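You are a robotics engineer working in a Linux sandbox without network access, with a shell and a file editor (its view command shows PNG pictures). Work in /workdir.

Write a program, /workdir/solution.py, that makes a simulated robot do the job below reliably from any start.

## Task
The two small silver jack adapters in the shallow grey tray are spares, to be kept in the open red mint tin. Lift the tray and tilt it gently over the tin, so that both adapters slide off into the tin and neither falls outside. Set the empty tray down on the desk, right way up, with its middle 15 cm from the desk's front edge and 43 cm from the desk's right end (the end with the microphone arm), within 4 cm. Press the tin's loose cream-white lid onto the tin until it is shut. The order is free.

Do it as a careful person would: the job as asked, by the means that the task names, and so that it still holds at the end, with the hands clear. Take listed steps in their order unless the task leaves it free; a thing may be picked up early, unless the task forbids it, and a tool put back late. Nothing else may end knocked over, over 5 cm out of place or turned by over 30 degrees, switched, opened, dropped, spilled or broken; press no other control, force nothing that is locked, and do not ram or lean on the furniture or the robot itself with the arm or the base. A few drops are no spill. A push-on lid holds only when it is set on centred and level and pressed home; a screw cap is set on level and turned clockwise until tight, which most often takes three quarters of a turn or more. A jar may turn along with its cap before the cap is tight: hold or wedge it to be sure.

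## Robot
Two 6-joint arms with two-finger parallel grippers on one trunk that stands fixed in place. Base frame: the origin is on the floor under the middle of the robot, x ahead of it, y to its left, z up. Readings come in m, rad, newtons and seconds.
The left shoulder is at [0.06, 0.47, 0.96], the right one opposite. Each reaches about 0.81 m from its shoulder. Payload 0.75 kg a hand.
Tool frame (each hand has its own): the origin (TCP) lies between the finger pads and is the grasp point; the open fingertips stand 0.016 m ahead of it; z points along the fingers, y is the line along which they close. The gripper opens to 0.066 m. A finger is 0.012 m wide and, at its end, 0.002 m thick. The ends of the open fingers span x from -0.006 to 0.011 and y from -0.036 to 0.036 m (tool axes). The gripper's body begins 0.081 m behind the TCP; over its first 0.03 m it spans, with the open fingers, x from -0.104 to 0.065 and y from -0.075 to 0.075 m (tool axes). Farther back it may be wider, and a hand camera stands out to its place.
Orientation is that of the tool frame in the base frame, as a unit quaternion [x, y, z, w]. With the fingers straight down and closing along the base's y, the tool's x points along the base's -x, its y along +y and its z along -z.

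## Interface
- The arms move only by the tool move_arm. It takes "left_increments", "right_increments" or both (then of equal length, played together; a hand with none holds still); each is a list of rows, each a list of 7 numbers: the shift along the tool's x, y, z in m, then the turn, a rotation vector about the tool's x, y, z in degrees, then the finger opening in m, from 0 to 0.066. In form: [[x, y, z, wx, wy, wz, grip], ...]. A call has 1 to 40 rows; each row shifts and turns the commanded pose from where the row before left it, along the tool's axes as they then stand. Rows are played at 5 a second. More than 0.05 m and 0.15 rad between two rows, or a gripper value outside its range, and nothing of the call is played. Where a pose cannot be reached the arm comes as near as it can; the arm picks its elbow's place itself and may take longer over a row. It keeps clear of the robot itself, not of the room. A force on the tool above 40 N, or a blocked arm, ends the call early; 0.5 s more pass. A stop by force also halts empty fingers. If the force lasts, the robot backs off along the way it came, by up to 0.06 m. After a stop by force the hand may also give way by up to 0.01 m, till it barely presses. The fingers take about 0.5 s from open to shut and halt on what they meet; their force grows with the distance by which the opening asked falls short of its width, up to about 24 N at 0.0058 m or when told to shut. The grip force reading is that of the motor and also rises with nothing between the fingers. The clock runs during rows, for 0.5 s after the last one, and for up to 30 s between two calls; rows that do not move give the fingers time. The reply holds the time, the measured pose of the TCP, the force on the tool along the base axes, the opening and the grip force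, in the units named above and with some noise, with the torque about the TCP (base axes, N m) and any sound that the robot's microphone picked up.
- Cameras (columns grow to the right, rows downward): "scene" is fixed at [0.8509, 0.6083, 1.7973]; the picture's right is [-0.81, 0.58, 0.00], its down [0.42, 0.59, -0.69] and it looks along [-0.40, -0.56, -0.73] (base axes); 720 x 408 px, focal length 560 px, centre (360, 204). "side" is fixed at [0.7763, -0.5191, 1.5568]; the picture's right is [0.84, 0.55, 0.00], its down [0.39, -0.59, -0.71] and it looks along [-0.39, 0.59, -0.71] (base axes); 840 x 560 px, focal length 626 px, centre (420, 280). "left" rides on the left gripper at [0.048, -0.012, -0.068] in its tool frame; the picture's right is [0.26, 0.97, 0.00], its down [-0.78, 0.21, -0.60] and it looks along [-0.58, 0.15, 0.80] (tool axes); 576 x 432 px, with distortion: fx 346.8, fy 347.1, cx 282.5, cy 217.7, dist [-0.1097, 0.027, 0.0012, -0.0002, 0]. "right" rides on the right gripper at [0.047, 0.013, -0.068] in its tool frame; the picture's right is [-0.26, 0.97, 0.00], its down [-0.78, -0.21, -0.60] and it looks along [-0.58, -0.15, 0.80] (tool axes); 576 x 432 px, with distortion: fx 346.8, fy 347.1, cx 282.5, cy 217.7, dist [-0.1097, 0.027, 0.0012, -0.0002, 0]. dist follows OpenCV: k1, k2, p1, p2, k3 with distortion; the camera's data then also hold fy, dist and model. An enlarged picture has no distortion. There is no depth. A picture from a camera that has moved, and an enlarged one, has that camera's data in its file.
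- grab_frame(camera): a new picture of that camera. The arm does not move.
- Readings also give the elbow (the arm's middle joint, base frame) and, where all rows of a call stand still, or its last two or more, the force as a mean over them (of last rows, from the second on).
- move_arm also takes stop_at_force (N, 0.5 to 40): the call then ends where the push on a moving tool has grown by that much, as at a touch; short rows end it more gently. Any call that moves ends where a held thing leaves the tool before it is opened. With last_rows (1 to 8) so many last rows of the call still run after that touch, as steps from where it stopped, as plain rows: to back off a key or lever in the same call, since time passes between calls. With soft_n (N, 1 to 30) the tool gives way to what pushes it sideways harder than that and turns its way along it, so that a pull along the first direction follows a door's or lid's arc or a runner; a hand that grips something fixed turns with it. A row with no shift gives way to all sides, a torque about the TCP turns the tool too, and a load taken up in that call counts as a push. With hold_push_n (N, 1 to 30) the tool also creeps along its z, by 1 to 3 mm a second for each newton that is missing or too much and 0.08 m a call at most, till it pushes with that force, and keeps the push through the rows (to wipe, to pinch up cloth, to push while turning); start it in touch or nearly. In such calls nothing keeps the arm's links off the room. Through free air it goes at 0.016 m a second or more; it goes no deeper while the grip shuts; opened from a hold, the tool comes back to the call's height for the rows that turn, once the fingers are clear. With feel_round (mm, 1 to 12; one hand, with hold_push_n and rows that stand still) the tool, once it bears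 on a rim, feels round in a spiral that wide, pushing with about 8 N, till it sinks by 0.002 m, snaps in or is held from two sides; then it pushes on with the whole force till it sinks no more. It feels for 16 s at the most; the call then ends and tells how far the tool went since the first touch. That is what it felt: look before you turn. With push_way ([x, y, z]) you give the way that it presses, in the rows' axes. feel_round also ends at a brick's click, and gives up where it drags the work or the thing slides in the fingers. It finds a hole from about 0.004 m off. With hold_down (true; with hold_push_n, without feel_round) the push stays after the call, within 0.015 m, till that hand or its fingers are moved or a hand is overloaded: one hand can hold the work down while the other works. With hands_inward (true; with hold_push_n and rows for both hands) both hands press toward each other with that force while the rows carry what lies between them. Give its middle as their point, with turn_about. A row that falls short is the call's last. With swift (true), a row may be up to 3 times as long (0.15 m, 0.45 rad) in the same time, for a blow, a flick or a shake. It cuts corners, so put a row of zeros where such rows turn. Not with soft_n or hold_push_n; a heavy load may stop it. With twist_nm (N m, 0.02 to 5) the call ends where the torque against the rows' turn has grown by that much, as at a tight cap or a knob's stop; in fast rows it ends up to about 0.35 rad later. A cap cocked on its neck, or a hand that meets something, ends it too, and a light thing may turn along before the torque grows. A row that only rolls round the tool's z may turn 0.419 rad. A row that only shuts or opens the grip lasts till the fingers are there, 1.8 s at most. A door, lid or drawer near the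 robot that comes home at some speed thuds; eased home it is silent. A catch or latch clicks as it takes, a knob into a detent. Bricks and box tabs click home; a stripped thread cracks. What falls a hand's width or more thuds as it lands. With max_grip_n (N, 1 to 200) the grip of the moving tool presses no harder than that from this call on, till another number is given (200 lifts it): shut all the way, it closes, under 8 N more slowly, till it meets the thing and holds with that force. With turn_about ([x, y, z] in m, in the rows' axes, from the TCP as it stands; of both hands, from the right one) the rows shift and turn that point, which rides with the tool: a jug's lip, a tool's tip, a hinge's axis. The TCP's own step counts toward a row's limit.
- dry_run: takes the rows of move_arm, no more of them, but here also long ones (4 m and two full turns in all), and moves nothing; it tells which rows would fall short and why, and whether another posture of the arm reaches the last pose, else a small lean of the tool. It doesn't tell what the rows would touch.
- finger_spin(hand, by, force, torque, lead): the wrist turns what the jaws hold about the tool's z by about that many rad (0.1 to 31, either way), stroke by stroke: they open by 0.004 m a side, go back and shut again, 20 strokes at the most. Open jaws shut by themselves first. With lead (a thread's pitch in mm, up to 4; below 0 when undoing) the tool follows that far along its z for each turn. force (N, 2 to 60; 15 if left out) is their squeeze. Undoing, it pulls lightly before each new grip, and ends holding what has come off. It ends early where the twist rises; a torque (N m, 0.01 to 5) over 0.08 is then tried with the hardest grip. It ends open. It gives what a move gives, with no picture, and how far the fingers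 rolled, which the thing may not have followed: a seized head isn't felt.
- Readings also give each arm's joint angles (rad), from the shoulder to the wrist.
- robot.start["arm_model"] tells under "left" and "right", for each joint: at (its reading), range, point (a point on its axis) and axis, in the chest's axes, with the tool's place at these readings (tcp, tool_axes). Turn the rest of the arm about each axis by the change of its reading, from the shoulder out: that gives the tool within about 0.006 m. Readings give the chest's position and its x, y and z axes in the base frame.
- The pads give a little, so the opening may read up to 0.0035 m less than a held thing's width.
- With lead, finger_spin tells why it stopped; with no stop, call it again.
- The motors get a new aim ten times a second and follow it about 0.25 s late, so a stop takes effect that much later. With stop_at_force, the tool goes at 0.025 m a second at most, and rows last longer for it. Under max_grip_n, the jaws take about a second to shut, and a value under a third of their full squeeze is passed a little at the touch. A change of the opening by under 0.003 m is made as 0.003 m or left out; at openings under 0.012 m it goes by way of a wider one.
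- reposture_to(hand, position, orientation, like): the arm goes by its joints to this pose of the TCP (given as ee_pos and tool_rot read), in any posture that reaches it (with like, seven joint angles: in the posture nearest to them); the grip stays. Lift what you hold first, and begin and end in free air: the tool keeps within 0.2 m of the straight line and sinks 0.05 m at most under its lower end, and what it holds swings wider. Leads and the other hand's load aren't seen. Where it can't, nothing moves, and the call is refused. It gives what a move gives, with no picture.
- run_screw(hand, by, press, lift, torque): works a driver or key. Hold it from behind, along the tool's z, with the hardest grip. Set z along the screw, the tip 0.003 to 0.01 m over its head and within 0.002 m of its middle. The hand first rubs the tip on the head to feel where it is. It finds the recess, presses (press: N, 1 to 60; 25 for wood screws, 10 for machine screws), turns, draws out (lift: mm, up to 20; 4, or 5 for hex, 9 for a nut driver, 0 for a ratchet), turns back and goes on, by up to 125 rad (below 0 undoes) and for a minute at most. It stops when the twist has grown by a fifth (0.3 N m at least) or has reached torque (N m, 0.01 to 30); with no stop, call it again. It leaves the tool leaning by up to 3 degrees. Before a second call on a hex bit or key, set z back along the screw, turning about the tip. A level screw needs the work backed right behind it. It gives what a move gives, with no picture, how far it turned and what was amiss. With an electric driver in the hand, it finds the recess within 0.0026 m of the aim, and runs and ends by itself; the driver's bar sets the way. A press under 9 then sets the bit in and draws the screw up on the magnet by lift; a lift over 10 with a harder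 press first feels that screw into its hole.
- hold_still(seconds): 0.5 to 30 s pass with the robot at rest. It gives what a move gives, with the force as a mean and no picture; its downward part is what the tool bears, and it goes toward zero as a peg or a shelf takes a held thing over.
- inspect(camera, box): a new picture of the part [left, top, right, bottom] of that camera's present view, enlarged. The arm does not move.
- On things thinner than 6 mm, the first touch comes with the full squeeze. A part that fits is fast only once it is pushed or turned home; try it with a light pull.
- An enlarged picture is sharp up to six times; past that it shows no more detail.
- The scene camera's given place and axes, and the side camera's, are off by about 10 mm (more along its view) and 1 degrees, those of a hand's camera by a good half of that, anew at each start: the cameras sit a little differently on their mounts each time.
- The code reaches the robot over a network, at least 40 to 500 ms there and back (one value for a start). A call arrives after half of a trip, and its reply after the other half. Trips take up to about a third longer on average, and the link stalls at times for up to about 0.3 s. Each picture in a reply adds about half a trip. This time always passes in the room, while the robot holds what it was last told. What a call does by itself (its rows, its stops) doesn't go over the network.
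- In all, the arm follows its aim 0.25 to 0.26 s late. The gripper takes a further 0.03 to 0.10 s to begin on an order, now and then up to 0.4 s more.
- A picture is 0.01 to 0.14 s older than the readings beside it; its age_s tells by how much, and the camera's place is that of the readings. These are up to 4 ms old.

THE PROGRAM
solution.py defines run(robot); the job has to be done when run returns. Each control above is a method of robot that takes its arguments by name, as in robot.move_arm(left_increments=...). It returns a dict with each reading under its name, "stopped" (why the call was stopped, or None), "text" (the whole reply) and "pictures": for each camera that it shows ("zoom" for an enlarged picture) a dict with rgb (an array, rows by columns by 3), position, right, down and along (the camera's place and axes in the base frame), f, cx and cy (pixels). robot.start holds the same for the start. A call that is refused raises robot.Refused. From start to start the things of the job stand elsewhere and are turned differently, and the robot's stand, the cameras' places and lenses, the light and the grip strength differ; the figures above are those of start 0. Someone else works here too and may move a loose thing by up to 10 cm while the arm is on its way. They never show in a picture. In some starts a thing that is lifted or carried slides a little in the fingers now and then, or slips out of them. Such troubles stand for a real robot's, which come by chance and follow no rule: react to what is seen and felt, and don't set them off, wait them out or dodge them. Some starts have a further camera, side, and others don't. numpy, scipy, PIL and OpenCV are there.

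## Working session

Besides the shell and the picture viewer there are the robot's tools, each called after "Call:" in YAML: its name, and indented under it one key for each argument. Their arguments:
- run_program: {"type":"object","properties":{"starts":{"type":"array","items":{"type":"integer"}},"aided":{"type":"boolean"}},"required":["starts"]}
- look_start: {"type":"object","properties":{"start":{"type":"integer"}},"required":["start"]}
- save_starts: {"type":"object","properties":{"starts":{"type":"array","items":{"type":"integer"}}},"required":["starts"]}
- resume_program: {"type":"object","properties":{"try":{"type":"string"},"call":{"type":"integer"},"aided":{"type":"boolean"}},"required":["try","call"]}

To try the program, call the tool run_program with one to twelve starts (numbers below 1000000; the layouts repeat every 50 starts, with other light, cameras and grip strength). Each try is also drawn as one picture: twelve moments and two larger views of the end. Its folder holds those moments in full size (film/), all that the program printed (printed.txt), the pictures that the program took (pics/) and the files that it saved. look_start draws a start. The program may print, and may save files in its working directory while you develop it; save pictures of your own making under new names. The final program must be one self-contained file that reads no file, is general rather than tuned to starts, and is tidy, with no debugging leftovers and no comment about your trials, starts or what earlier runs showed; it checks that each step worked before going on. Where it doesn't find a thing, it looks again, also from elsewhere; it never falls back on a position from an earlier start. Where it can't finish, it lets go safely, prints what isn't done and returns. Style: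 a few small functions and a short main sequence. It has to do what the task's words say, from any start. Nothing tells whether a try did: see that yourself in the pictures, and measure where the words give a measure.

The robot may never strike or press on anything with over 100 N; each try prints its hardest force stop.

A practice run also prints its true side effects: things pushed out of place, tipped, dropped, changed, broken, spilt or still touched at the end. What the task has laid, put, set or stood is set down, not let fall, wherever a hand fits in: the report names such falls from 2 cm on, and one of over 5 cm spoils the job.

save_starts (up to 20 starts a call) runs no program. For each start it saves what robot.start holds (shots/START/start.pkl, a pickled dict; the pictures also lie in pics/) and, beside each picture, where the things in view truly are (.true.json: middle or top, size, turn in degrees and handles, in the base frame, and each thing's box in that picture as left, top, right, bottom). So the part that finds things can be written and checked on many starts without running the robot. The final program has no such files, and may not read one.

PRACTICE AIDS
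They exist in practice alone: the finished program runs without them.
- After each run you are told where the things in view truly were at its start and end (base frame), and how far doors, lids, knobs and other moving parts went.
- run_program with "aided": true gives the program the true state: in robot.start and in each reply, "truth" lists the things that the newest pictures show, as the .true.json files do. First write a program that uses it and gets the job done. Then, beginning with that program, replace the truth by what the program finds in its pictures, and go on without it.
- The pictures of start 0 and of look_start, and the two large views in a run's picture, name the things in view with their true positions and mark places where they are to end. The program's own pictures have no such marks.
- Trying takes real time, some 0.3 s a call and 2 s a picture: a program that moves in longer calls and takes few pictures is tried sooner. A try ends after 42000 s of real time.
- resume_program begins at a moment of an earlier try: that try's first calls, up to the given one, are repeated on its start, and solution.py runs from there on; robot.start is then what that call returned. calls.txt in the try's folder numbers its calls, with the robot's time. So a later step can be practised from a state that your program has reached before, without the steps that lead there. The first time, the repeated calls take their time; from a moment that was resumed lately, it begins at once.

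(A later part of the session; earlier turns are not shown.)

```bash
cd /workdir; cat src/c_arm.py src/d_steps.py
```

```text
# ---------------------------------------------------------------- moving

OPEN = 0.066
LIFT = shift(z=0.025)
SIGN = {'left': -1, 'right': 1}
STRAIGHT = 49  # the elbow's angle below which the arm is hard to steer
# How far at least each joint's command leads it while its angle falls, and while it rises.
FRICTION = np.array([[-0.05, -1.7, -0.3, 0, -0.1, 0], [0.1, 0.5, 0.3, 0, 0.1, 0]])


def shoulder(side):
    return np.array([0.06, -0.47 * SIGN[side], 0.96])


def tool_pose(side, q):
    return (shift(*shoulder(side)) @ turn('z', q[0]) @ turn('y', q[1]) @ shift(0.0596, 0, 0.3)
            @ turn('y', q[2]) @ shift(z=0.3) @ turn('z', q[3]) @ turn('y', q[4])
            @ turn('z', q[5]) @ shift(z=0.2))


def joint_angles(side, T):
    """The joint angles of a tool pose, with the elbow up and the wrist bent down."""
    wrist = apply(T, (0, 0, -0.2)) - shoulder(side)
    upper, offset = np.hypot(0.0596, 0.3), np.arctan2(0.0596, 0.3)
    bend = np.arccos(np.clip((wrist @ wrist - upper ** 2 - 0.09) / (0.6 * upper), -1, 1))
    lift = (np.arctan2(norm(wrist[:2]), wrist[2]) - offset
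            - np.arctan2(0.3 * np.sin(bend), upper + 0.3 * np.cos(bend)))
    arm = np.degrees([np.arctan2(wrist[1], wrist[0]), lift, bend + offset])
    M = (turn('z', arm[0]) @ turn('y', arm[1] + arm[2])).T @ T
    return np.r_[arm, np.degrees([np.arctan2(M[1, 2], M[0, 2]), np.arccos(np.clip(M[2, 2], -1, 1)),
                                  np.arctan2(M[2, 1], -M[2, 0])])]


def forearm(side, T):
    """Points along the forearm and the wrist at a tool pose."""
    q = joint_angles(side, T)
    elbow = apply(turn('z', q[0]) @ turn('y', q[1]), (0.0596, 0, 0.3)) + shoulder(side)
    wrist, palm = apply(T, [(0, 0, -0.2), (0, 0, -0.1)])
    return np.r_[np.linspace(elbow, wrist, 12), np.linspace(wrist, palm, 4)]


def stretch(side, *poses):
    """A cost for a straight elbow on a way through the poses; inf if they are out of range."""
    way = [poses[0]] + [T for A, B in zip(poses, poses[1:]) for T in between(A, B, 0.04)]
    q = np.array([joint_angles(side, T) for T in way])
    inside = (q > [-160, -95, 37, -160, 14, -160]) & (q < [160, 66, 170, 160, 120, 160])
    if inside.all() and np.all(np.abs(np.diff(q, axis=0)) < 60):
        return max(62 - q[:, 2].min(), 0) + 3 * max(STRAIGHT - q[:, 2].min(), 0)
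    return np.inf


class Arm:
    """One arm with its gripper and its camera."""

    def __init__(self, robot, side):
        self.robot, self.side, self.reading = robot, side, robot.start
        self.command, self.opening, self.trail, self.low = self.pose, OPEN, [], False
        self.lens = Picture(robot.start['pictures'][side])
        self.mount = self.given_mount = inv(self.pose) @ self.lens.pose

    @property
    def pose(self):
        return frame(Rotation.from_quat(self.reading[self.side + '_tool_rot']).as_matrix(),
                     self.reading[self.side + '_ee_pos'])

    @property
    def width(self):
        return self.reading[self.side + '_width']

    @property
    def push(self):
        return self.reading[self.side + '_contact_force'][2]

    @property
    def joints(self):
        return joint_angles(self.side, self.pose)

    @property
    def lag(self):
        return joint_angles(self.side, self.command) - self.joints

    @property
    def holding(self):
        return bool(self.trail) and self.width > 0.001

    def play(self, way, rest):
        """Command the poses of a way, then rest for some rows. Returns why it stopped early."""
        rows = []
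        for T in way:
            step, self.command = inv(self.command) @ T, T
            rows.append([*step[:3, 3], *np.degrees(rotation_vector(step)), self.opening])
        rows = np.array(rows + [[0] * 6 + [self.opening]] * rest).tolist()
        for k in range(0, len(rows), 40):
            self.reading = self.robot.move_arm(**{self.side + '_increments': rows[k:k + 40]})
            if self.reading['stopped']:
                self.command = self.pose
                return self.reading['stopped']
            if 'out of reach' in self.reading['text']:
                self.anchor()
                break
        return None

    def anchor(self):
        """Command the present pose anew, since the robot has cut a move short."""
        self.command, side = self.pose, self.side
        with suppress(self.robot.Refused):
            self.reading = self.robot.reposture_to(
                hand=side, position=self.reading[side + '_ee_pos'],
                orientation=self.reading[side + '_tool_rot'], like=self.reading[side + '_joint angles'])

    def move(self, goal=None, speed=0.12, rest=1):
        """Move in a straight line. With a straight elbow, friction alone can read as a blow."""
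        for _ in range(3):
            stop = self.play([] if goal is None else between(self.command, goal, speed / 5), rest)
            if not stop:
                return
            if 'force' not in stop or self.joints[2] > STRAIGHT:
                break
        raise Trouble(f'the {self.side} arm has {stop}')

    def nudge(self, goal, speed=0.06):
        """Move to a goal nearby, commanding beyond it what the joints lose to sag and friction."""
        aim, lag = joint_angles(self.side, goal), self.lag
        lag = np.where(aim < self.joints - 0.12, np.minimum(lag, FRICTION[0]), lag)
        lag = np.where(aim > self.joints + 0.12, np.maximum(lag, FRICTION[1]), lag)
        self.move(tool_pose(self.side, aim + lag), speed=speed, rest=0)

    def follow(self, *poses):
        """Carry what the hand holds through the poses, and remember them for the way back."""
        for pose in poses:
            self.nudge(pose, speed=0.08)
            self.trail.append(pose)

    def settle(self, goal, within=0.0015, height=0.003):
        """Nudge the tool until it is read at the goal, or bears on something above it."""
        for _ in range(6):
            rise = (goal - self.pose)[2, 3]
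            if (apart(goal, self.pose) < within and abs(rise) < height
                    and norm(rotation_vector(inv(self.pose) @ goal)) < 0.01 + 7 * within):
                break
            if rise < 0 and self.lag[1] > 2:
                break
            self.nudge(goal)

    def sink(self, line, step):
        """Nudge the tool a step down the vertical through a pose. Returns how far it went."""
        height = self.pose[2, 3]
        self.nudge(shift(z=height - step - line[2, 3]) @ line)
        return height - self.pose[2, 3]

    def touch_down(self, goal, within=0.0015):
        """Come down on a goal whose height is roughly known, until the tool rests lightly."""
        self.low, sunk = True, []
        self.settle(shift(z=0.017) @ goal, within, height=0.005)
        while self.pose[2, 3] > goal[2, 3] - 0.03 and len(sunk) < 20:
            sunk.append(self.sink(goal, 0.004))
            early = max((self.pose - goal)[2, 3] - 0.006, 0)  # friction stalls it too
            stalled = len(sunk) > 1 and sum(sunk[-2:]) < 0.003 and self.lag[1] > 1.15 + 60 * early
            if stalled or self.push > 22:
                eased = self.joints + self.lag * 0.8 / max(self.lag[1], 0.8)
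                return self.move(tool_pose(self.side, eased), rest=0)
        raise Trouble(f'the {self.side} hand feels nothing to rest on')

    def press(self, force):
        """Push straight down on what the tool rests on, until the force reads so high."""
        command, pose = self.command, self.pose
        with suppress(Trouble):  # a stop by force is a full press too
            for _ in range(10):
                if self.push < force:
                    self.sink(pose, 0.008)
            self.move(rest=2)
            self.move(command, speed=0.06, rest=0)

    def set_fingers(self, opening):
        self.opening = opening
        self.move(rest=4)

    def grip(self, width):
        """Shut the fingers on a thing of a known width."""
        self.low = True
        self.set_fingers(0)
        if not 0.88 * width - 0.001 < self.width < 1.08 * width + 0.003:
            raise Trouble(f'the {self.side} hand has missed its grasp')
        self.trail = [self.pose]

    def lift(self, height=0.025):
        self.settle(shift(z=height) @ self.pose, within=0.005, height=0.005)
        self.move()

    def put(self, goal, within=0.004):
        """Set down what the hand holds and withdraw. Returns the pose in which it let go."""
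        self.touch_down(goal, within)
        rest, self.trail = self.pose, []
        self.set_fingers(min(self.width + 0.025, OPEN))
        self.settle(shift(z=0.03) @ rest, within=0.004, height=0.008)
        self.move(hover(rest))
        self.low = False
        return rest

    def let_go(self):
        """Take what the hand holds back the way it came and set it down; lift an empty hand."""
        if self.holding:
            for pose in [self.pose, *self.trail[::-1]]:
                self.nudge(LIFT @ pose, speed=0.08)
            self.put(self.trail[0])
        elif self.low and self.pose[2, 3] < 0.95:
            self.set_fingers(min(self.width + 0.025, OPEN))
            self.nudge(hover(self.pose))
        self.trail, self.low = [], False

    def look(self, shape=None, at=None, margin=0.02):
        """A picture from the hand's camera: all of its view, or enlarged on a shape at a pose."""
        if shape is None:
            data = self.robot.grab_frame(camera=self.side)['pictures'][self.side]
        else:
            self.lens.pose = self.pose @ self.mount
            pixels, size = self.lens.project(apply(at, shape.hulls[0])), self.lens.rgb.shape[1::-1]
            half = (np.ptp(pixels, axis=0) / 2 + margin * self.lens.scale(at)) / size
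            half = np.multiply(size, np.clip(half.max(), 0.09, 0.5))
            middle = np.clip((pixels.min(0) + pixels.max(0)) / 2, half, size - half)
            box = [int(x) for x in (*(middle - half), *(middle + half))]
            data = self.robot.inspect(camera=self.side, box=box)['pictures']['zoom']
        picture = Picture(data)
        picture.pose = picture.pose @ inv(self.given_mount) @ self.mount
        return picture

    def calibrate(self, poses):
        """Find how the camera truly sits on the hand, from the open fingers in its picture."""
        self.opening = OPEN
        for pose in poses:
            self.move(pose, rest=2)
            picture, edges = self.look(), finger_edges(self.width)
            image = picture.colour(darkness)
            _, tool = max(search(picture, image, edges, self.pose, 0.014, 0.002), key=lambda s: s[0])
            tool, seen = refine(picture, image, lambda T: edges, tool, 0.001,
                                (0.005, 0.005, 0.008, 0.006, 0.006, 0.008))
            if seen > 0.7:
                self.mount = inv(tool) @ picture.pose
                return
        raise Trouble(f'the {self.side} camera does not make out its fingers')

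    def viewpoint(self, T):
        """The pose from which the camera sees a thing from close by, clear of the fingers."""
        x, y, _ = T[:3, 3] - shoulder(self.side)
        tool = hand(0, 0, 0, np.degrees(np.arctan2(y, x)), np.interp(np.hypot(x, y), (0.66, 0.78), (20, 35)))
        return shift(*(T[:3, 3] - apply(tool @ self.mount, (0, -0.035, 0.24)))) @ tool

    def aimed(self, eye, target):
        """The pose that puts the camera at eye, with the target in the middle of its picture."""
        x, y, z = np.subtract(target, eye)
        camera = (shift(*eye) @ turn('z', np.degrees(np.arctan2(y, x)))
                  @ turn('y', np.degrees(np.arctan2(np.hypot(x, y), z))) @ turn('z', 90))
        return camera @ inv(self.mount)


# ---------------------------------------------------------------- handling things

DESK = 0.8  # the height of its top
ON_TIN = shift(z=TIN.height)
PARK = {'left': hand(0.24, 0.3, 1.02, -40, 10), 'right': hand(0.22, -0.28, 0.97, 40, 15)}
HAND_BODY = np.array([*product((-0.04, 0.04), (-0.075, 0.075), (-0.081, -0.11)),
                      *product((-0.104, 0.07), (-0.04, 0.04), (-0.07, -0.13))])
MICROPHONE = np.linspace((0.175, -0.16, 0.378), (0.208, -0.078, 0.455), 5)  # in the frame front
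# A way to move a thing: the arm, its pose in the thing's frame, the width between its fingers,
# the poses that the thing is to pass, and a cost for ranking.
Plan = namedtuple('Plan', 'side grasp width way cost', defaults=[0])


def sight(arm, shape, guess, least, span=0.02, **options):
    """A thing's pose from an enlarged picture of the place where it should be."""
    T, seen = fit(arm.look(shape, guess, span + 0.01), shape, guess, span, **options)
    if seen < least:
        raise Trouble(f'the {shape.name} is not seen where it should be')
    return T


def find(arm, shape, near, radius):
    """A thing's pose, if it stands upright within a radius of near and in the camera's view."""
    picture, least = arm.look(), 0.8 if shape is LID else 0.55
    if shape is ADAPTER:
        return spot_bar(picture, shape, near, radius)
    turns = range(0, 180, 10) if shape is TIN else (-5, 0, 5)
    for reach in (radius, radius / 3):
        with suppress(Trouble):
            T = sight(arm, shape, spot(picture, shape, near, reach), least, 0.025, turns=turns)
            if tilt(T) < 15 and abs((T - near)[2, 3]) < 0.05:
                return facing(T, near)
    raise Trouble(f'the {shape.name} is not seen standing near its place')


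class Handler:
    """The two arms, where each thing was last seen, and which arm first took it from where."""

    def __init__(self, robot):
        self.arms = {side: Arm(robot, side) for side in SIGN}
        self.at, self.homes, self.front = {}, {}, None
        self.faults = Trouble, robot.Refused

    def note(self, shape, T, like):
        """Keep a seen pose, set level at the height of another."""
        self.at[shape.name] = shift(z=(like - T)[2, 3]) @ level(T)

    def park(self, arm):
        if not np.allclose(arm.command, PARK[arm.side]):
            arm.opening = OPEN
            if arm.command[2, 3] < 0.92:
                arm.move(arm.viewpoint(shift(*arm.command[:2, 3], DESK + 0.02)), rest=0)
            arm.move(PARK[arm.side])

    def use(self, side):
        """An arm, once the other one is out of its way."""
        self.park(self.arms['left' if side == 'right' else 'right'])
        return self.arms[side]

    def search(self, arm, shape, radius, *places):
        """Look for a thing round some places, from above the robot and from several sides."""
        arm.opening, sign = OPEN, SIGN[arm.side]
        for aside, near in product((0, -0.1, 0.06), places):
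            eye = 0.12, sign * (min(sign * near[1, 3], -0.07) + aside), 1.15
            arm.move(arm.aimed(eye, near[:3, 3]), rest=2)
            with suppress(Trouble):
                return self.note(shape, find(arm, shape, near, radius), near)
        raise Trouble(f'the {shape.name} is not found')

    def examine(self, arm, shape):
        """A thing's pose as an arm sees it from close by; it is searched for if it is gone."""
        arm.opening = OPEN
        for _ in range(3):
            near = self.at[shape.name]
            arm.move(arm.viewpoint(near @ shift(z=shape.height / 2)), rest=2)
            try:
                T = find(arm, shape, near, 0.14)
            except Trouble:
                on_tin = [ON_TIN @ self.at['tin']] if shape is LID else []
                self.search(arm, shape, 0.25, shift(z=DESK - near[2, 3]) @ near, *on_tin)
                continue
            self.note(shape, T, near)
            if apart(T, near) < 0.05:
                return T
        raise Trouble(f'the {shape.name} is not seen from close by')

    def strain(self, side, *poses):
        """Like stretch, and inf too if the arm would meet the desk, its shelf or its gear."""
        x, y, z = np.vstack([apply(inv(self.front) @ T, HAND_BODY) for T in poses]).T
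        floor = np.select([x > 0.378, y > 0.43, x > 0.28], [0.18, 0.1, 0.06], 0.03)
        gap = cdist(np.vstack([forearm(side, T) for T in poses]), apply(self.front, MICROPHONE)).min()
        if np.any(z < floor) or gap < 0.085:
            return np.inf
        return stretch(side, *poses) + 1000 * (max(x.max() - 0.355, 0) + max(0.1 - gap, 0))

    def choose(self, shape, plans):
        """The easiest of the plans, or None if none can be carried out."""
        T, best, least = self.at[shape.name], None, np.inf
        for plan in sorted(plans, key=lambda plan: plan.cost):
            if plan.cost < least:
                poses = [P @ plan.grasp for P in (T, LIFT @ T, *plan.way)]
                view = self.arms[plan.side].viewpoint(T)
                cost = plan.cost + 2 * self.strain(plan.side, view, hover(poses[0]), *poses)
                if cost < least:
                    best, least = plan, cost
        return best

    def confirm(self, shape, plans):
        """An arm's easiest plan once it has seen the thing from close by, and the pose it saw."""
        first = self.choose(shape, plans()) or next(iter(plans()))
        for side in dict.fromkeys(plan.side for plan in (first, *plans())):
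            T = self.examine(self.use(side), shape)
            plan = self.choose(shape, (plan for plan in plans() if plan.side == side))
            if plan:
                return plan, T
        raise Trouble(f'the {shape.name} is out of reach')

    def take(self, shape, plans):
        """Grasp a thing by the easiest plan. Returns that and the pose it was seen in."""
        plan, T = self.confirm(shape, plans)
        arm = self.arms[plan.side]
        arm.opening = min(plan.width + 0.028, OPEN)
        if shape is ADAPTER:
            arm.move(hover(T @ plan.grasp) @ shift(0.03), rest=2)
            with suppress(Trouble):
                T = find(arm, shape, T, 0.03)
        else:
            arm.move(hover(T @ plan.grasp), rest=2)
            T = sight(arm, shape, T, 0.15 if shape is TRAY else 0.3, 0.015, sway=0.02)
        if (self.at[shape.name] @ plan.grasp)[2, 3] < DESK + 0.04:
            arm.touch_down(shift(z=DESK - T[2, 3]) @ T @ plan.grasp)
            T = shift(z=(arm.pose - T @ plan.grasp)[2, 3]) @ T
        else:
            arm.settle(shift(z=0.03) @ T @ plan.grasp, height=0.006)
            arm.settle(T @ plan.grasp)
        arm.grip(plan.width)
        self.homes.setdefault(shape.name, (plan.side, self.at[shape.name]))
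        return plan, T

    def carry(self, shape, plans, height=0.025):
        """Move a thing low over the desk. If it slips out, it is looked for below the hand."""
        plan, T = self.take(shape, plans)
        arm, start, goal = self.arms[plan.side], self.at[shape.name], plan.way[-1]
        T = shift(*(goal - T)[:2, 3]) @ T @ turn('z', heading(goal) - heading(start))
        try:
            arm.lift(height)
            arm.follow(shift(z=height) @ T @ plan.grasp)
            arm.put(T @ plan.grasp)
        except Trouble:
            if not arm.holding:
                self.note(shape, arm.pose @ inv(plan.grasp), start)
            raise
        self.at[shape.name] = goal
```

```bash
cd /workdir; cat src/e_job.py src/dev.py src/log.py
```

```text
# ---------------------------------------------------------------- the job

TRAY_GOAL = shift(0.15, 0.43)  # from the desk's front right corner
TRAY_TURN = turn('z', 65)  # how the tray is turned at its goal
WORK = turn('z', 85)  # how the tin is turned while it is filled and shut
POUR_GRASP = pinch(-(TRAY.length - TRAY_WALL) / 2, 0, TRAY_FLOOR + 0.012, -90, -25)
TILTS = (65, 70, 78, 86, 93, 100, 107, 114, 120)
LEANS = (10, 20, 30, 40, 50)
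WALLS = (0, 90, 180, 270)


def end_grasp(z, flip, lean, skew=0):
    """A grasp across the tin or its lid, near one end so that the camera sees past it."""
    return turn('z', flip) @ pinch(-0.02, 0, z, skew, lean)


def wall_grasp(shape, thickness, z, wall, flip, lean):
    """A pinch of the wall at the heading wall; past its middle, so that the next wall is cleared."""
    across = shape.width if wall % 180 else shape.length
    past = 0.008 * np.sign(flip) if shape is TIN else 0
    return turn('z', wall) @ pinch((across - thickness) / 2, past, z, flip, lean)


def tipped(angle):
    """The tray tilted toward its lip, the wall at +y: the lip at y = 0, the lowest edge at z = 0."""
    tray = turn('x', -angle)
    low = apply(tray, TRAY.hulls[0])[:, 2].min()
    lip = apply(tray, (0, TRAY.width / 2 - TRAY_WALL, TRAY.height))
    return shift(0, -lip[1], -low) @ tray


def pouring(angle, along=None):
    """The tray's pose in the tin's frame, with the adapter that is due to leave over the opening.

    The one farther from the lip comes to lie on the other and leaves first.
    """
    first, second = along or (0, 0)
    x = first + (second - first) * np.interp(angle, (100, 114), (0.2, 0.8))
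    gap = np.interp(angle, (65, 86), (0.032, 0.015))
    return shift(-x, -0.011, TIN.height + gap) @ tipped(angle)


def pour_way(tray, tin, angle):
    """The tray's way from the desk to above the tin; it is tilted by the angle while still low."""
    lip = tray @ inv(tipped(0))
    return [*(LIFT @ lip @ tipped(a) for a in (0, angle / 2, angle)),
            shift(z=0.1) @ lip @ tipped(angle), tin @ pouring(angle)]


class Job(Handler):
    """The steps of the job. Each raises Trouble unless it worked, and may then be tried again."""

    def __init__(self, robot):
        super().__init__(robot)
        self.goal = self.along = None
        self.tilted = self.both_in = False
        self.push = 28

    def survey(self):
        """Calibrate the hands' cameras; find the tray and its goal, the lid and the tin."""
        for side, spots in (('right', (0.19, 0.23, 0.15)), ('left', (0.29, 0.25, 0.33))):
            self.arms[side].calibrate(hand(x, -0.21 * SIGN[side], 1.08, -20, 5) for x in spots)
        self.search(self.arms['right'], TRAY, 0.25, shift(0.45, -0.13, DESK) @ TRAY_TURN)
        self.goal = self.measure_desk()
        self.front = shift(*self.goal[:3, 3]) @ shift(-0.15, 0.115)
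        front, arm = self.front[0, 3], self.use('left')
        self.search(arm, LID, 0.2, shift(front + 0.1, 0.15, DESK))
        self.search(arm, TIN, 0.25, shift(front + 0.18, 0.05, DESK))
        self.examine(arm, LID)

    def view_desk(self, corner, pitch, aside):
        """The tray and the desk's corner in one view, with the front edge at a pitch above its axis."""
        arm, x, y, height = self.use('right'), 0.1, corner[1, 3] + aside, 0.44
        ahead = height * np.tan(np.arctan2(corner[0, 3] - x, height) + np.radians(pitch))
        self.park(arm)
        arm.opening = 0
        arm.move(arm.aimed((x, y, DESK + height), (x + ahead, y, DESK)), rest=3)
        tray, picture = find(arm, TRAY, self.at['tray'], 0.14), arm.look()
        if not 0.98 < (inv(tray) @ picture.pose)[2, 3] / (picture.pose[2, 3] - DESK) < 1.04:
            raise Trouble('the tray is not seen at the height of the desk')
        return tray, desk_corner(picture, tray)

    def measure_desk(self):
        """The tray's goal, from two views of the desk that agree and a close one between them."""
        corner, last = shift(-0.16, -0.54) @ self.at['tray'], np.inf
        for pitch, aside in ((27, 0.29), (27, 0.28), (30, 0.24), (24, 0.34), (33, 0.32), (21, 0.22)):
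            with suppress(Trouble):
                tray, corner = self.view_desk(corner, pitch, aside)
                way = (TRAY_GOAL - inv(corner) @ tray)[:2, 3]
                if norm(way - last) < 0.012:
                    return shift(*self.at['tray'][:2, 3] + way, DESK) @ TRAY_TURN
                self.examine_tray()
                last = way
        raise Trouble('the tray and the edges of the desk are not seen together')

    def examine_tray(self):
        """See from close by where the tray stands and what lies in it."""
        arm = self.use('right')
        T = facing(self.examine(arm, TRAY), TRAY_TURN)
        self.at['tray'] = facing(self.at['tray'], T)
        self.along = adapters_along(arm.look(TRAY, T, 0.005), T)

    def tray_plans(self):
        """The short walls are best to hold, since the adapters cannot roll against them."""
        for lean, wall, flip in product((20, 35, 50), WALLS, (90, -90)):
            grasp = wall_grasp(TRAY, TRAY_WALL, TRAY_FLOOR + 0.012, wall, flip, lean)
            yield Plan('right', grasp, TRAY_WALL, [LIFT @ LIFT @ self.goal, self.goal], lean + wall % 180)

    def place_tray(self):
        """Shift the tray until it is seen at its goal."""
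        for _ in range(4):
            self.examine_tray()
            miss = inv(self.goal) @ self.at['tray']
            if norm(miss[:2, 3]) < 0.022 and (self.emptied or abs(heading(miss)) < 12):
                return
            self.carry(TRAY, self.tray_plans, 0.01)
        raise Trouble('the tray does not get to its goal')

    def bother(self, tin):
        """How hard it is to fill and shut the tin at a pose: 0 at best, inf if it cannot be done."""
        tin = facing(tin, WORK)
        lid = ON_TIN @ tin @ end_grasp(0.011, 180, 30)
        crowding = max(0.17 - apart(tin, self.at['tray']), 0.115 - apart(tin, self.at['lid']), 0)
        if abs(heading(tin) - heading(WORK)) > 12 or tin[0, 3] < 0.4 or crowding > 0.035:
            return np.inf
        return (600 * crowding + self.strain('left', LIFT @ lid, lid)
                + self.strain('right', *(tin @ pouring(a) @ POUR_GRASP for a in TILTS[1::4])))

    def tin_plans(self):
        ys = sorted(np.arange(-0.1, 0.07, 0.01), key=abs)
        spots = [shift(x, y, DESK) @ WORK for x in (0.43, 0.455) for y in ys]
        bother, work = min(((self.bother(T), T) for T in spots), key=lambda pair: pair[0])
        for skew, lean, side, goal in product((0, 12, -12), LEANS, SIGN, (work, work @ turn('z', 180))):
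            way, cost = [LIFT @ goal, goal], lean + 2 * abs(skew) + bother
            for flip in (0, 180):
                yield Plan(side, end_grasp(0.052, flip, lean, skew), TIN.width, way, cost)
            for wall, flip in product(WALLS, (90 + skew, -90 + skew)):
                yield Plan(side, wall_grasp(TIN, TIN_WALL, 0.062, wall, flip, lean), TIN_WALL, way, cost + 40)

    def ready_tin(self):
        """Bring the tin to where both arms reach it well."""
        for _ in range(4):
            if self.bother(self.at['tin']) < 25:
                self.examine(self.use('left'), TIN)
                if self.bother(self.at['tin']) < 25:
                    return
            self.carry(TIN, self.tin_plans)
        raise Trouble('the tin does not get to a good place')

    def pour_plans(self):
        tray, tin = self.at['tray'], facing(self.at['tin'], WORK)
        return [Plan('right', POUR_GRASP, TRAY_WALL, pour_way(tray, tin, TILTS[0]))]

    def pour(self):
        """Tilt the tray over the tin and set it down again."""
        self.ready_tin()
        arm, tin = self.use('right'), facing(self.at['tin'], WORK)
        arm.move(arm.viewpoint(tin @ shift(z=TIN.height / 2)), rest=2)
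        tin = level(find(arm, TIN, tin, 0.06))
        _, home = self.take(TRAY, self.pour_plans)
        self.tilted = True
        tin, grasp = self.tilt_tray(home, shift(z=(home - tin)[2, 3] + 0.01) @ tin)
        tin = shift(z=0.02) @ tin
        way = tin @ pouring(TILTS[-1], self.along), *pour_way(home, tin, 90)[::-1]
        arm.follow(*(T @ grasp for T in way))
        arm.put(home @ grasp)

    def adapter_plans(self, place):
        for lean, flip, goal in product(LEANS[:3], (0, 180), (place, place @ turn('z', 180))):
            grasp = turn('z', flip) @ pinch(0, 0, 0.011, 0, lean)
            yield Plan('right', grasp, ADAPTER.width, [LIFT @ goal, goal], lean)

    def gather(self):
        """Lay adapters that have fallen on the desk back into the tray, side by side."""
        arm = self.use('right')
        for _ in range(2):
            try:
                self.search(arm, ADAPTER, 0.25, self.at['tray'], self.at['tin'])
            except Trouble:
                return
            self.examine_tray()
            place = self.at['tray'] @ shift(np.clip(np.mean(self.along or 0), -0.04, 0.04))
            self.carry(ADAPTER, partial(self.adapter_plans, place))

    @property
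    def emptied(self):
        return self.tilted and self.along is None

    def fill_tin(self):
        """Pour until both adapters are seen in the tin, or none is left on the tray or the desk."""
        if self.tilted:
            self.gather()
        self.place_tray()
        if not self.emptied:
            self.pour()
            self.examine_tray()
            self.both_in = self.emptied and self.look_into_tin()
            if not self.both_in:
                raise Trouble('the adapters are not both seen in the tin')

    def watch_tin(self, angle):
        """The tin as the left camera sees it from where a tray with that tilt is not edge-on."""
        arm, near = self.arms['left'], facing(self.at['tin'], WORK)
        eye = (0.24, 0.15, 0.24) if angle < 90 else (0.19, 0.2, 0.21)
        arm.move(arm.aimed(apply(near, eye), apply(near, (0, -0.025, 0.155))), rest=2)
        tin = find(arm, TIN, near, 0.05)
        if apart(tin, near) > 0.03:
            raise Trouble('the tin has been moved')
        return tin

    def tilt_tray(self, home, tin):
        """Tilt the held tray step by step, each time until the left camera sees it in its place.

        Returns the tin's pose and the grasp on the tray as they then hold for the right arm.
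        """
        arm, grasp = self.arms['right'], POUR_GRASP
        self.watch_tin(TILTS[0])
        arm.lift()
        arm.follow(*(T @ grasp for T in pour_way(home, tin, TILTS[0])[1:]))
        for angle in TILTS:
            aim, span = pouring(angle, self.along), 0.03 if angle < 75 else 0.015
            for tolerance in (0.008, 0.01, 0.012, 0.015):
                arm.nudge(tin @ aim @ grasp, speed=0.05 if angle < 80 else 0.025)
                arm.settle(tin @ aim @ grasp, within=0.003)
                seen = self.watch_tin(angle)
                guess = seen @ inv(tin) @ arm.pose @ inv(grasp)
                tray = inv(seen) @ sight(self.arms['left'], TILTED_TRAY, guess, 0.3, span,
                                         turns=(-10, 0, 10, 20), axis='x')
                tin = shift(*(arm.pose - tin @ tray @ grasp)[:3, 3]) @ tin
                grasp = inv(tin @ tray) @ arm.pose
                if norm((tray - aim)[:3, 3]) < tolerance:
                    break
            else:
                raise Trouble('the tray does not get to its place over the tin')
        return tin, grasp

    def look_into_tin(self):
        """Whether both adapters are seen in the tin from straight above."""
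        tin = self.at['tin']
        arm, yaw = (self.use('right'), 0) if tin[1, 3] < 0.02 else (self.use('left'), 180)
        view, rings = arm.viewpoint(tin @ shift(z=TIN.height / 2)), 0
        arm.opening = OPEN
        arm.move(view, rest=0)
        for aside in (0, 0.01, -0.01):
            above = shift(*tin[:3, 3] + (aside, 0, 0.22)) @ turn('z', yaw) @ turn('x', 180) @ inv(arm.mount)
            if rings < 4 and stretch(arm.side, view, above) < np.inf:
                arm.move(above)
                arm.settle(above, 0.004, 0.01)
                arm.move(rest=2)
                with suppress(Trouble):
                    tin = sight(arm, TIN, tin, 0.5, 0.025)
                    rings = dark_rings(arm.look(TIN, tin), tin)
        arm.move(view, rest=0)
        return rings >= 4

    def lid_plans(self):
        above = LIFT @ ON_TIN @ self.at['tin']
        risen = shift(z=(above - self.at['lid'])[2, 3]) @ self.at['lid']
        for lean, flip in product(LEANS, (0, 180)):
            goal = facing(above, WORK) @ turn('z', 180 + flip)
            yield Plan('left', end_grasp(0.011, flip, lean), LID.width, [risen, goal], lean)

    @property
    def lid_on_tin(self):
        return self.at['lid'][2, 3] > DESK + 0.03

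    def set_lid(self):
        """Set the lid on the tin, steered by what the hand's camera sees of both. Returns its pose."""
        plan, T = self.take(LID, self.lid_plans)
        arm, sunk = self.arms['left'], shift(z=(T - self.at['lid'])[2, 3])
        arm.lift()
        grasp = inv(sight(arm, HELD_LID, arm.pose @ inv(plan.grasp), 0.3, 0.008)) @ arm.pose
        tin, span = sunk @ plan.way[-1] @ inv(LIFT @ ON_TIN), 0.025
        backed_off = tin @ ON_TIN @ shift(z=0.008) @ grasp @ shift(z=-0.02)
        arm.follow(sunk @ plan.way[0] @ grasp, backed_off)
        for _ in range(5):
            arm.move(rest=2)
            lid = sight(arm, HELD_LID, arm.pose @ inv(grasp), 0.3, 0.006)
            tin = sight(arm, SHADED_TIN, tin, 0.15, span, hidden=apply(lid, ROUND_LID))
            grasp, span = inv(lid) @ arm.pose, 0.008
            goal = tin @ ON_TIN @ shift(z=0.016) @ grasp
            miss = inv(goal @ inv(grasp)) @ lid
            if norm(miss[:2, 3]) < 0.0012 and miss[2, 3] < 0.006 and abs(heading(miss)) < 1.5:
                break
            arm.settle(goal, 0.001, 0.004)
        self.note(TIN, facing(tin, self.at['tin']), self.at['tin'])
        self.at['lid'] = ON_TIN @ self.at['tin']
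        return arm.put(shift(z=-0.016) @ goal, within=0.0015) @ inv(grasp)

    def press_lid(self, lid):
        """Press on the lid's middle with the shut fingers; harder from the second time on."""
        arm = self.arms['left']
        arm.set_fingers(0)
        top = shift(*lid[:3, 3]) @ pinch(0, 0, LID.height + 0.011, -55, 25)
        arm.touch_down(top)
        arm.press(self.push)
        self.push = 36
        arm.settle(LIFT @ top, 0.005, 0.008)

    def lid_holds(self):
        """A shut lid lifts the tin, which then keeps its place in the hand's picture."""
        plans = [Plan(side, end_grasp(0.011, flip, lean), LID.width, [], lean + 10 * SIGN[side])
                 for lean, side, flip in product(LEANS, SIGN, (0, 180))]
        plan, T = self.take(LID, lambda: plans)
        if self.lid_on_tin:
            self.at['tin'] = facing(inv(ON_TIN) @ self.at['lid'], self.at['tin'])
        arm = self.arms[plan.side]
        standing = arm.look()
        arm.lift()
        lifted = arm.look()
        arm.put(T @ plan.grasp, within=0.0015)
        return self.lid_on_tin and red_unchanged(standing, lifted) > 0.65

    def shut_tin(self):
        """Set the lid on the tin, press it home and try it, unless it already holds."""
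        if self.lid_on_tin and self.lid_holds():
            return
        if not self.lid_on_tin:
            self.ready_tin()
            self.both_in = self.both_in or self.look_into_tin()
        self.homes.setdefault('tin', ('left', self.at['tin']))
        self.press_lid(self.set_lid())
        if not self.lid_holds():
            raise Trouble('the lid does not hold')

    def return_plans(self, seen):
        home = reread(self.homes['tin'][1], seen, self.at['lid'])
        for short, angle in product((0, 0.012, 0.024, 0.034), (0, 10, -10, 20, -20)):
            goal = shift(-short) @ home @ turn('z', angle) @ ON_TIN
            for lean, side, flip in product(LEANS, SIGN, (0, 180)):
                cost = lean + 2000 * short + 3 * abs(angle)
                yield Plan(side, end_grasp(-0.002, flip, lean), LID.width, [LIFT @ goal, goal], cost)

    def tin_at_home(self, distance, angle):
        """Whether the shut tin stands near its first place, for the arm that saw it there."""
        side, home = self.homes['tin']
        self.examine(self.use(side), LID)
        miss = inv(ON_TIN @ home) @ facing(self.at['lid'], home)
        return norm(miss[:3, 3]) < distance and abs(heading(miss)) < angle

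    def return_tin(self):
        """Put the shut tin back where it stood, or as near to that as an arm reaches."""
        if not self.tin_at_home(0.02, 12):
            self.carry(LID, partial(self.return_plans, self.at['lid']))
            if not self.tin_at_home(0.042, 25):
                raise Trouble('the tin is not back in its place')

    def attempt(self, step, tries=10):
        """Do a step; after trouble, let go safely and try it anew."""
        for _ in range(tries):
            try:
                step()
                return True
            except self.faults as trouble:
                print(f'Trouble: {trouble}.')
                self.clear()
        return False

    def clear(self):
        """Free both hands and take them off the desk."""
        for arm in self.arms.values():
            for _ in range(3):
                with suppress(*self.faults):
                    arm.let_go()
                    self.park(arm)
                    break


def run(robot):
    job = Job(robot)
    steps = [(job.survey, 'finding the things'),
             (job.fill_tin, 'pouring the adapters into the tin'),
             (job.place_tray, 'setting the tray down at its goal'),
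             (job.shut_tin, 'shutting the tin'),
             (job.return_tin, 'putting the tin back')]
    try:
        while steps and job.attempt(steps[0][0]):
            steps.pop(0)
    finally:
        job.clear()
    left = [name for _, name in steps] + ([] if job.both_in else ['seeing both adapters in the tin'])
    print(f'Not done: {", ".join(left)}.' if left else 'The job is done.')


# ---- dev
import pickle
np.set_printoptions(precision=4,suppress=True,linewidth=200)
LOG=[];TRUTH={}
def show(T): return 'mm %s deg %s'%((T[:3,3]*1000).round(1),Rotation.from_matrix(T[:3,:3]).as_euler('xyz',degrees=True).round(1))
NAMES={'tin':'mint tin','lid':'mint tin lid','tray':'badge blank tray'}
def true(n,truth=None):
    t=[t for t in (truth or TRUTH['all'].values()) if t['name']==NAMES.get(n,n)][0]
    return shift(*(np.array(t['centre'])-[0,0,t['size'][2]/2]))@turn('z',t['yaw'])
class Spy:
    def __init__(s,robot):
        s.robot=robot;s.start=robot.start;s.Refused=robot.Refused;TRUTH['all']={};s.note(robot.start);s.n=0
    def note(s,r):
        for t in r.get('truth') or []: TRUTH['all'][t['name']]=t
        if r.get('truth'): TRUTH['last']=r['truth']
        for k,p in (r.get('pictures') or {}).items(): TRUTH['pic']=p
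        TRUTH['time']=r.get('time_s')
        for line in r.get('text','').split('\n'):
            if 'say' in globals() and any(w in line.lower() for w in ('click','thud','sound','heard','slip')): say('SOUND',line[:200])
    def __getattr__(s,k):
        f=getattr(s.robot,k)
        def g(**a):
            r=f(**a);s.note(r);s.n+=1;TRUTH['call']=s.n;return r
        return g
def keep(tag,picture,**k): LOG.append(dict(tag=tag,pic=TRUTH['pic'],pose=picture.pose,truth=dict(TRUTH['all']),last=TRUTH.get('last'),**k))
def dump():
    for e in LOG: e['pic']=dict(e['pic'],rgb=None,jpg=cv2.imencode('.jpg',e['pic']['rgb'],[cv2.IMWRITE_JPEG_QUALITY,97,cv2.IMWRITE_JPEG_SAMPLING_FACTOR,cv2.IMWRITE_JPEG_SAMPLING_FACTOR_444])[1])
    pickle.dump(LOG,open('log.pkl','wb'))
def tr(robot,names=('mint tin','mint tin lid'),cam='scene'):
    t=robot.grab_frame(camera=cam)['truth']
    print('TRUTH',[(x['name'][-4:],x['centre'],x['yaw'],x['tilt']) for x in t if x['name'] in names]);return t

import sys,traceback,time
_fit,_marks,_run,_corner,_refine=fit,adapters_along,run,desk_corner,refine
OUT=open('trace.txt','w')
def say(*a): print(TRUTH.get('call'),*a,file=OUT,flush=True)
def mm(v): return ','.join('%.0f'%(x*1000) for x in v)
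def show(T): return mm(T[:3,3])+'/'+','.join('%.0f'%a for a in Rotation.from_matrix(T[:3,:3]).as_euler('xyz',degrees=True))
def fit(picture,shape,guess,span=0.02,turns=(0,),axis='z',sway=0.08,hidden=None):
    T,q=_fit(picture,shape,guess,span,turns,axis,sway,hidden)
    f=sys._getframe(3);tag=f.f_code.co_name if f.f_code.co_name!='find' else f.f_back.f_code.co_name
    name='tilted' if shape is TILTED_TRAY else shape.name
    keep(tag,picture,T=T,shape=name,seen=q,guess=guess,span=span,turns=turns,sway=sway,hidden=hidden,call=TRUTH['call'])
    try: t=true(shape.name);e='E %s/%.0f'%(mm(apply(T,(0,0,shape.height/2))-apply(t,(0,0,shape.height/2))),heading(inv(facing(t,T))@T))
    except Exception: e=''
    say('#%d'%(len(LOG)-1),tag,name,'%.2f'%q,show(T),'G',mm((T-guess)[:3,3]),e)
    return T,q
def refine(picture,image,edges_at,T,spacing,leeway,*a):
    T,q=_refine(picture,image,edges_at,T,spacing,leeway,*a)
    if spacing==0.001: keep('cal',picture,seen=q,tool=T);say('#%d'%(len(LOG)-1),'cal %.2f'%q)
    return T,q
def probe(eye,angle):
    t=eye.robot.grab_frame(camera='left').get('truth')
    if not t: return
    g=lambda n:[x for x in t if x['name']==n]
    if not(g('mint tin') and g('badge blank tray')): return
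    tin=facing(true('tin',t),WORK);tr_=g('badge blank tray')[0];th=tr_['tilt'];c=apply(inv(tin),tr_['centre']);R=turn('x',-th)
    lip=c+apply(R,(0,.0475,.007));low=c[2]+min(apply(R,(0,.05,.007))[2],apply(R,(0,.05,-.007))[2])-.07
    say('POUR',angle,th,'tin',mm(tin[:2,3]),'lip',mm(lip[:2]),'gap',mm([low]),'ad',[mm(apply(inv(tin),x['centre'])) for x in g('jack adapter')])
_bar=spot_bar
def spot_bar(picture,shape,near,radius):
    try: T=_bar(picture,shape,near,radius)
    except Trouble: keep('bar',picture);say('#%d'%(len(LOG)-1),'bar none');raise
    keep('bar',picture,T=T,shape='adapter');say('#%d'%(len(LOG)-1),'bar',show(T));return T
def adapters_along(picture,tray):
    m=_marks(picture,tray);keep('marks',picture,T=tray,shape='tray',seen=m[0] if m else 0);say('#%d'%(len(LOG)-1),'marks',m and mm(m));return m
_red=red_unchanged
def red_unchanged(a,b):
    r=_red(a,b);say('red_unchanged %.2f'%r);return r
_rings=dark_rings
def dark_rings(picture,tin):
    n=_rings(picture,tin);keep('above',picture,T=tin,shape='tin',seen=n);say('#%d'%(len(LOG)-1),'rings',n);return n
_sight=sight
def sight(arm,shape,guess,least,span=0.02,**o):
    if shape is TILTED_TRAY: probe(arm,sys._getframe(1).f_locals['angle'])
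    return _sight(arm,shape,guess,least,span,**o)
def desk_corner(picture,tray):
    keep('desk',picture,T=tray,shape='tray');return _corner(picture,tray)
def wrap(cls,name,after=None):
    f=getattr(cls,name)
    def g(s,*a,**k):
        try: r=f(s,*a,**k)
        except Trouble as t: say(name,'TROUBLE',t);raise
        if after: after(s,r,*a,**k)
        return r
    g.__name__=name;setattr(cls,name,g)
def state():
    return [(n,mm(true(n)[:3,3]),round(heading(true(n)))) for n in('tin','lid') if NAMES[n] in TRUTH['all']]
wrap(Arm,'touch_down',lambda s,r,goal,*a:say('touch',s.side,mm((s.pose-goal)[:3,3]),round(s.reading[s.side+'_contact_force'][2])))
wrap(Arm,'grip',lambda s,r,w:say('grip',s.side,s.width))
wrap(Arm,'press',lambda s,r,f:say('press',f,s.reading['stopped']))
MOV=open('moves.txt','w')
def mv(s,r,*a,**k):
    f=sys._getframe(3);n=f.f_code.co_name+'<'+f.f_back.f_code.co_name+'<'+f.f_back.f_back.f_code.co_name
    print(TRUTH['call'],s.side[0],n,'pose',','.join('%.1f'%(x*1000) for x in s.pose[:3,3]),'cmd-pose',mm((s.command-s.pose)[:3,3]),'F',np.round(s.reading[s.side+'_contact_force']).astype(int).tolist(),'q',np.degrees(s.reading[s.side+'_joint angles']).round().astype(int).tolist(),'lag',s.lag.round(1).tolist(),'w',s.width,file=MOV,flush=True)
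wrap(Arm,'move',mv)
wrap(Arm,'anchor',lambda s,r:say('ANCHOR',s.side,mm(s.pose[:3,3]),mm((s.command-s.pose)[:3,3]),sys._getframe(6).f_code.co_name))
_move=Arm.move
def move(s,*poses,**k):
    if s.side=='right' and poses and 'studio desk' in TRUTH['all']:
        P=[s.command,*poses];way=[T for A,B in zip(P,P[1:]) for T in between(A,B,.02)]
        g=cdist(np.vstack([forearm('right',T) for T in way]),MICROPHONE+np.r_[TRUTH['all']['studio desk']['top']]-(.18,.172,0)).min()
        if g<.088: say('MIC',round(g*1000),sys._getframe(1).f_code.co_name)
    return _move(s,*poses,**k)
Arm.move=move
wrap(Job,'take',lambda s,r,shape,p:say('took',shape.name,r[0].side,'lean %.0f'%(180-tilt(r[0].grasp)),'to',show(r[0].way[-1]) if r[0].way else ''))
def deskrel(): return mm(true('tray')[:2,3]-np.array(TRUTH['all']['studio desk']['top'][:2])+[.18,.72]) if 'studio desk' in TRUTH['all'] else ''
wrap(Job,'view_desk',lambda s,r,*a:say('DESK',a[1:],'tray rel',show(inv(r[1])@r[0]),'true',deskrel()))
wrap(Job,'examine_tray',lambda s,r:say('TRAY miss',s.goal is not None and show(inv(s.goal)@s.at['tray']),'true',deskrel()))
wrap(Job,'attempt',lambda s,r,step,*a:say('==== STEP',step.__name__,r,state()))
def lidprobe(s,r,*a):
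    t=s.arms['left'].robot.grab_frame(camera='left').get('truth')
    if t:
        try: say('LIDON',show(inv(facing(true('tin',t),WORK))@facing(true('lid',t),WORK)))
        except Exception: pass
wrap(Job,'set_lid',lidprobe)
wrap(Arm,'play',lambda s,r,*a: r and say('STOP',s.side,'elbow %.0f'%s.joints[2],r[:80]))
def run(robot):
    try: _run(Spy(robot))
    finally: dump()
```

```bash
cd /workdir; cat t85.py; echo ------; cat t84.py | head -60; cat show.py pick.py pours.py
```

```text
import pickle,numpy as np
R=pickle.load(open('v/t84.pkl','rb'))
for m,A in R.items():
    print(m,'no good candidate',(A[...,0].min(1)>9).sum())
    for keep in(16,28):
      out=[]
      for ww,pull in((1,.3),(1,.1),(1,.03),(.5,.1),(.5,.03),(.25,.03),(0,.03)):
        X=A[:,:keep];k=(X[...,1]+ww*X[...,2]-pull*X[...,3]**2).argmax(1);e=X[np.arange(len(X)),k]
        out.append(f'w{ww} p{pull}: {(e[:,0]>9).sum()}/{(e[:,0]>15).sum()}')
      print('  ',keep,' | '.join(out))
------
from t83 import *
def cands(picture,shape,guess,span,turns,nd,keep,reaches):
    image, spacing = picture.colour(shape.colour), shape.length / 12
    leeway=(0.03, 0.03, 0.03, .08,.08,.08)
    edges_at = partial(outline, picture, shape.hulls[0], shape.rim)
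    starts = [start for T in (guess @ turn('x', angle) for angle in turns) for start in search(picture, image, edges_at(T), T, span, spacing)]
    starts = sorted(starts, key=lambda start: -start[0])[:keep]
    fits=[refine(picture, image, edges_at, T, spacing / 4, leeway,reaches) for _, T in starts]
    return [(T,s,wholeness(picture,image,shape,T)) for T,s in fits]
M={'a':(BASE,None,(-10,0,10,20),28,(12,8,5,3,3)),'b':(BASE,.03,(-10,0,10,20),28,(12,8,5,3,3)),'c':(BASE,None,(-10,-5,0,5,10,15,20),28,(12,8,5,3,3)),'d':(BASE,None,(-10,0,10,20),28,(24,16,12,8,5,3,3)),'e':(BASE._replace(colour=mix(.1)),None,(-10,0,10,20),28,(24,16,12,8,5,3,3))}
def job2(a):
    m,k,G=a;b=B[k];S,span,turns,keep,reaches=M[m]
    return [(1000*norm(apply(T,(0,0,.007))-b['c']),s,w,norm((T-G)[:3,3])/b['span']) for T,s,w in cands(pic(b),S,G,span or b['span'],turns,7,keep,reaches)]
if __name__=='__main__':
    C=cases(1);R={m:np.array(Pool(2).map(job2,[(m,k,G) for k,G in C])) for m in M};pickle.dump(R,open('v/t84.pkl','wb'))
from libdev import *
from sheet import sheet
import glob,sys
def load(f):
    L=pickle.load(open(f,'rb'))
    for e in L:
        if e['pic']['rgb'] is None: e['pic']['rgb']=cv2.imdecode(e['pic']['jpg'],1)
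    return L
def logs(pat): return [(d.split('/')[-1],load(d+'/log.pkl')) for d in sorted(glob.glob('runs/'+pat)) if glob.glob(d+'/log.pkl')]
def pic(e): p=Picture(e['pic']);p.pose=e['pose'];return p
def bgr(e): return np.ascontiguousarray(e['pic']['rgb'][:,:,::-1])
def overlay(im,p,shape,T,col=(255,0,0)):
    X,N=trace(p,tray_edges(p,T) if shape is TRAY else silhouette(p,shape.hulls[0],T),T,shape.length/30)
    for u in p.project(apply(T,X)): cv2.circle(im,tuple(np.round(u*8).astype(int).tolist()),8,col,-1,cv2.LINE_AA,3)
    return im
SH={s.name:s for s in(TIN,LID,TRAY,ADAPTER)};SH['tilted']=TILTED_TRAY
if __name__=='__main__':
    ims,lab=[],[]
    for n,L in logs(sys.argv[1]):
        for i,e in enumerate(L):
            if any(t in e['tag'] for t in sys.argv[2].split(',')):
                im=bgr(e)
                if 'T' in e: overlay(im,pic(e),SH[e['shape']],e['T'])
                ims.append(im);lab.append(f"{n[4:]} {i} {e['tag']} {e.get('seen',0):.2f}")
    k=int(sys.argv[5]) if len(sys.argv)>5 else 0
    sheet(ims[k:k+24],'v/a.png',int(sys.argv[3]),float(sys.argv[4]),lab[k:k+24]);print(len(ims))
from show import *
L=logs(sys.argv[1])[0][1];ims=[];lab=[]
for i in map(int,sys.argv[2].split(',')):
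    e=L[i];im=bgr(e)
    if 'T' in e: overlay(im,pic(e),SH[e['shape']],e['T'])
    ims.append(im);lab.append(f"{i} {e['tag']} {e.get('seen',0):.2f}")
sheet(ims,'v/a.png',int(sys.argv[3]),float(sys.argv[4]),lab)
import sys,glob,re
for f in sorted(sum([glob.glob(f'runs/{p}/trace.txt') for p in sys.argv[1:]],[])):
    rows=[l for l in open(f) if ' POUR ' in l];out=[]
    for l in rows:
        m=re.search(r'POUR (\d+) (\S+) tin (\S+) lip (\S+),(\S+) gap (\S+) ad (.*)',l);ad=[list(map(int,a.split(','))) for a in eval(m[7])]
        up=[a for a in ad if a[2]>60]
        if int(m[1])>=86: out.append(f"{m[1]}:g{m[6]},y{m[5]}"+('['+'/'.join(str(a[0]) for a in sorted(up,key=lambda a:-a[2]))+']' if up else ''))
    print(f[5:-10],' '.join(out))
```

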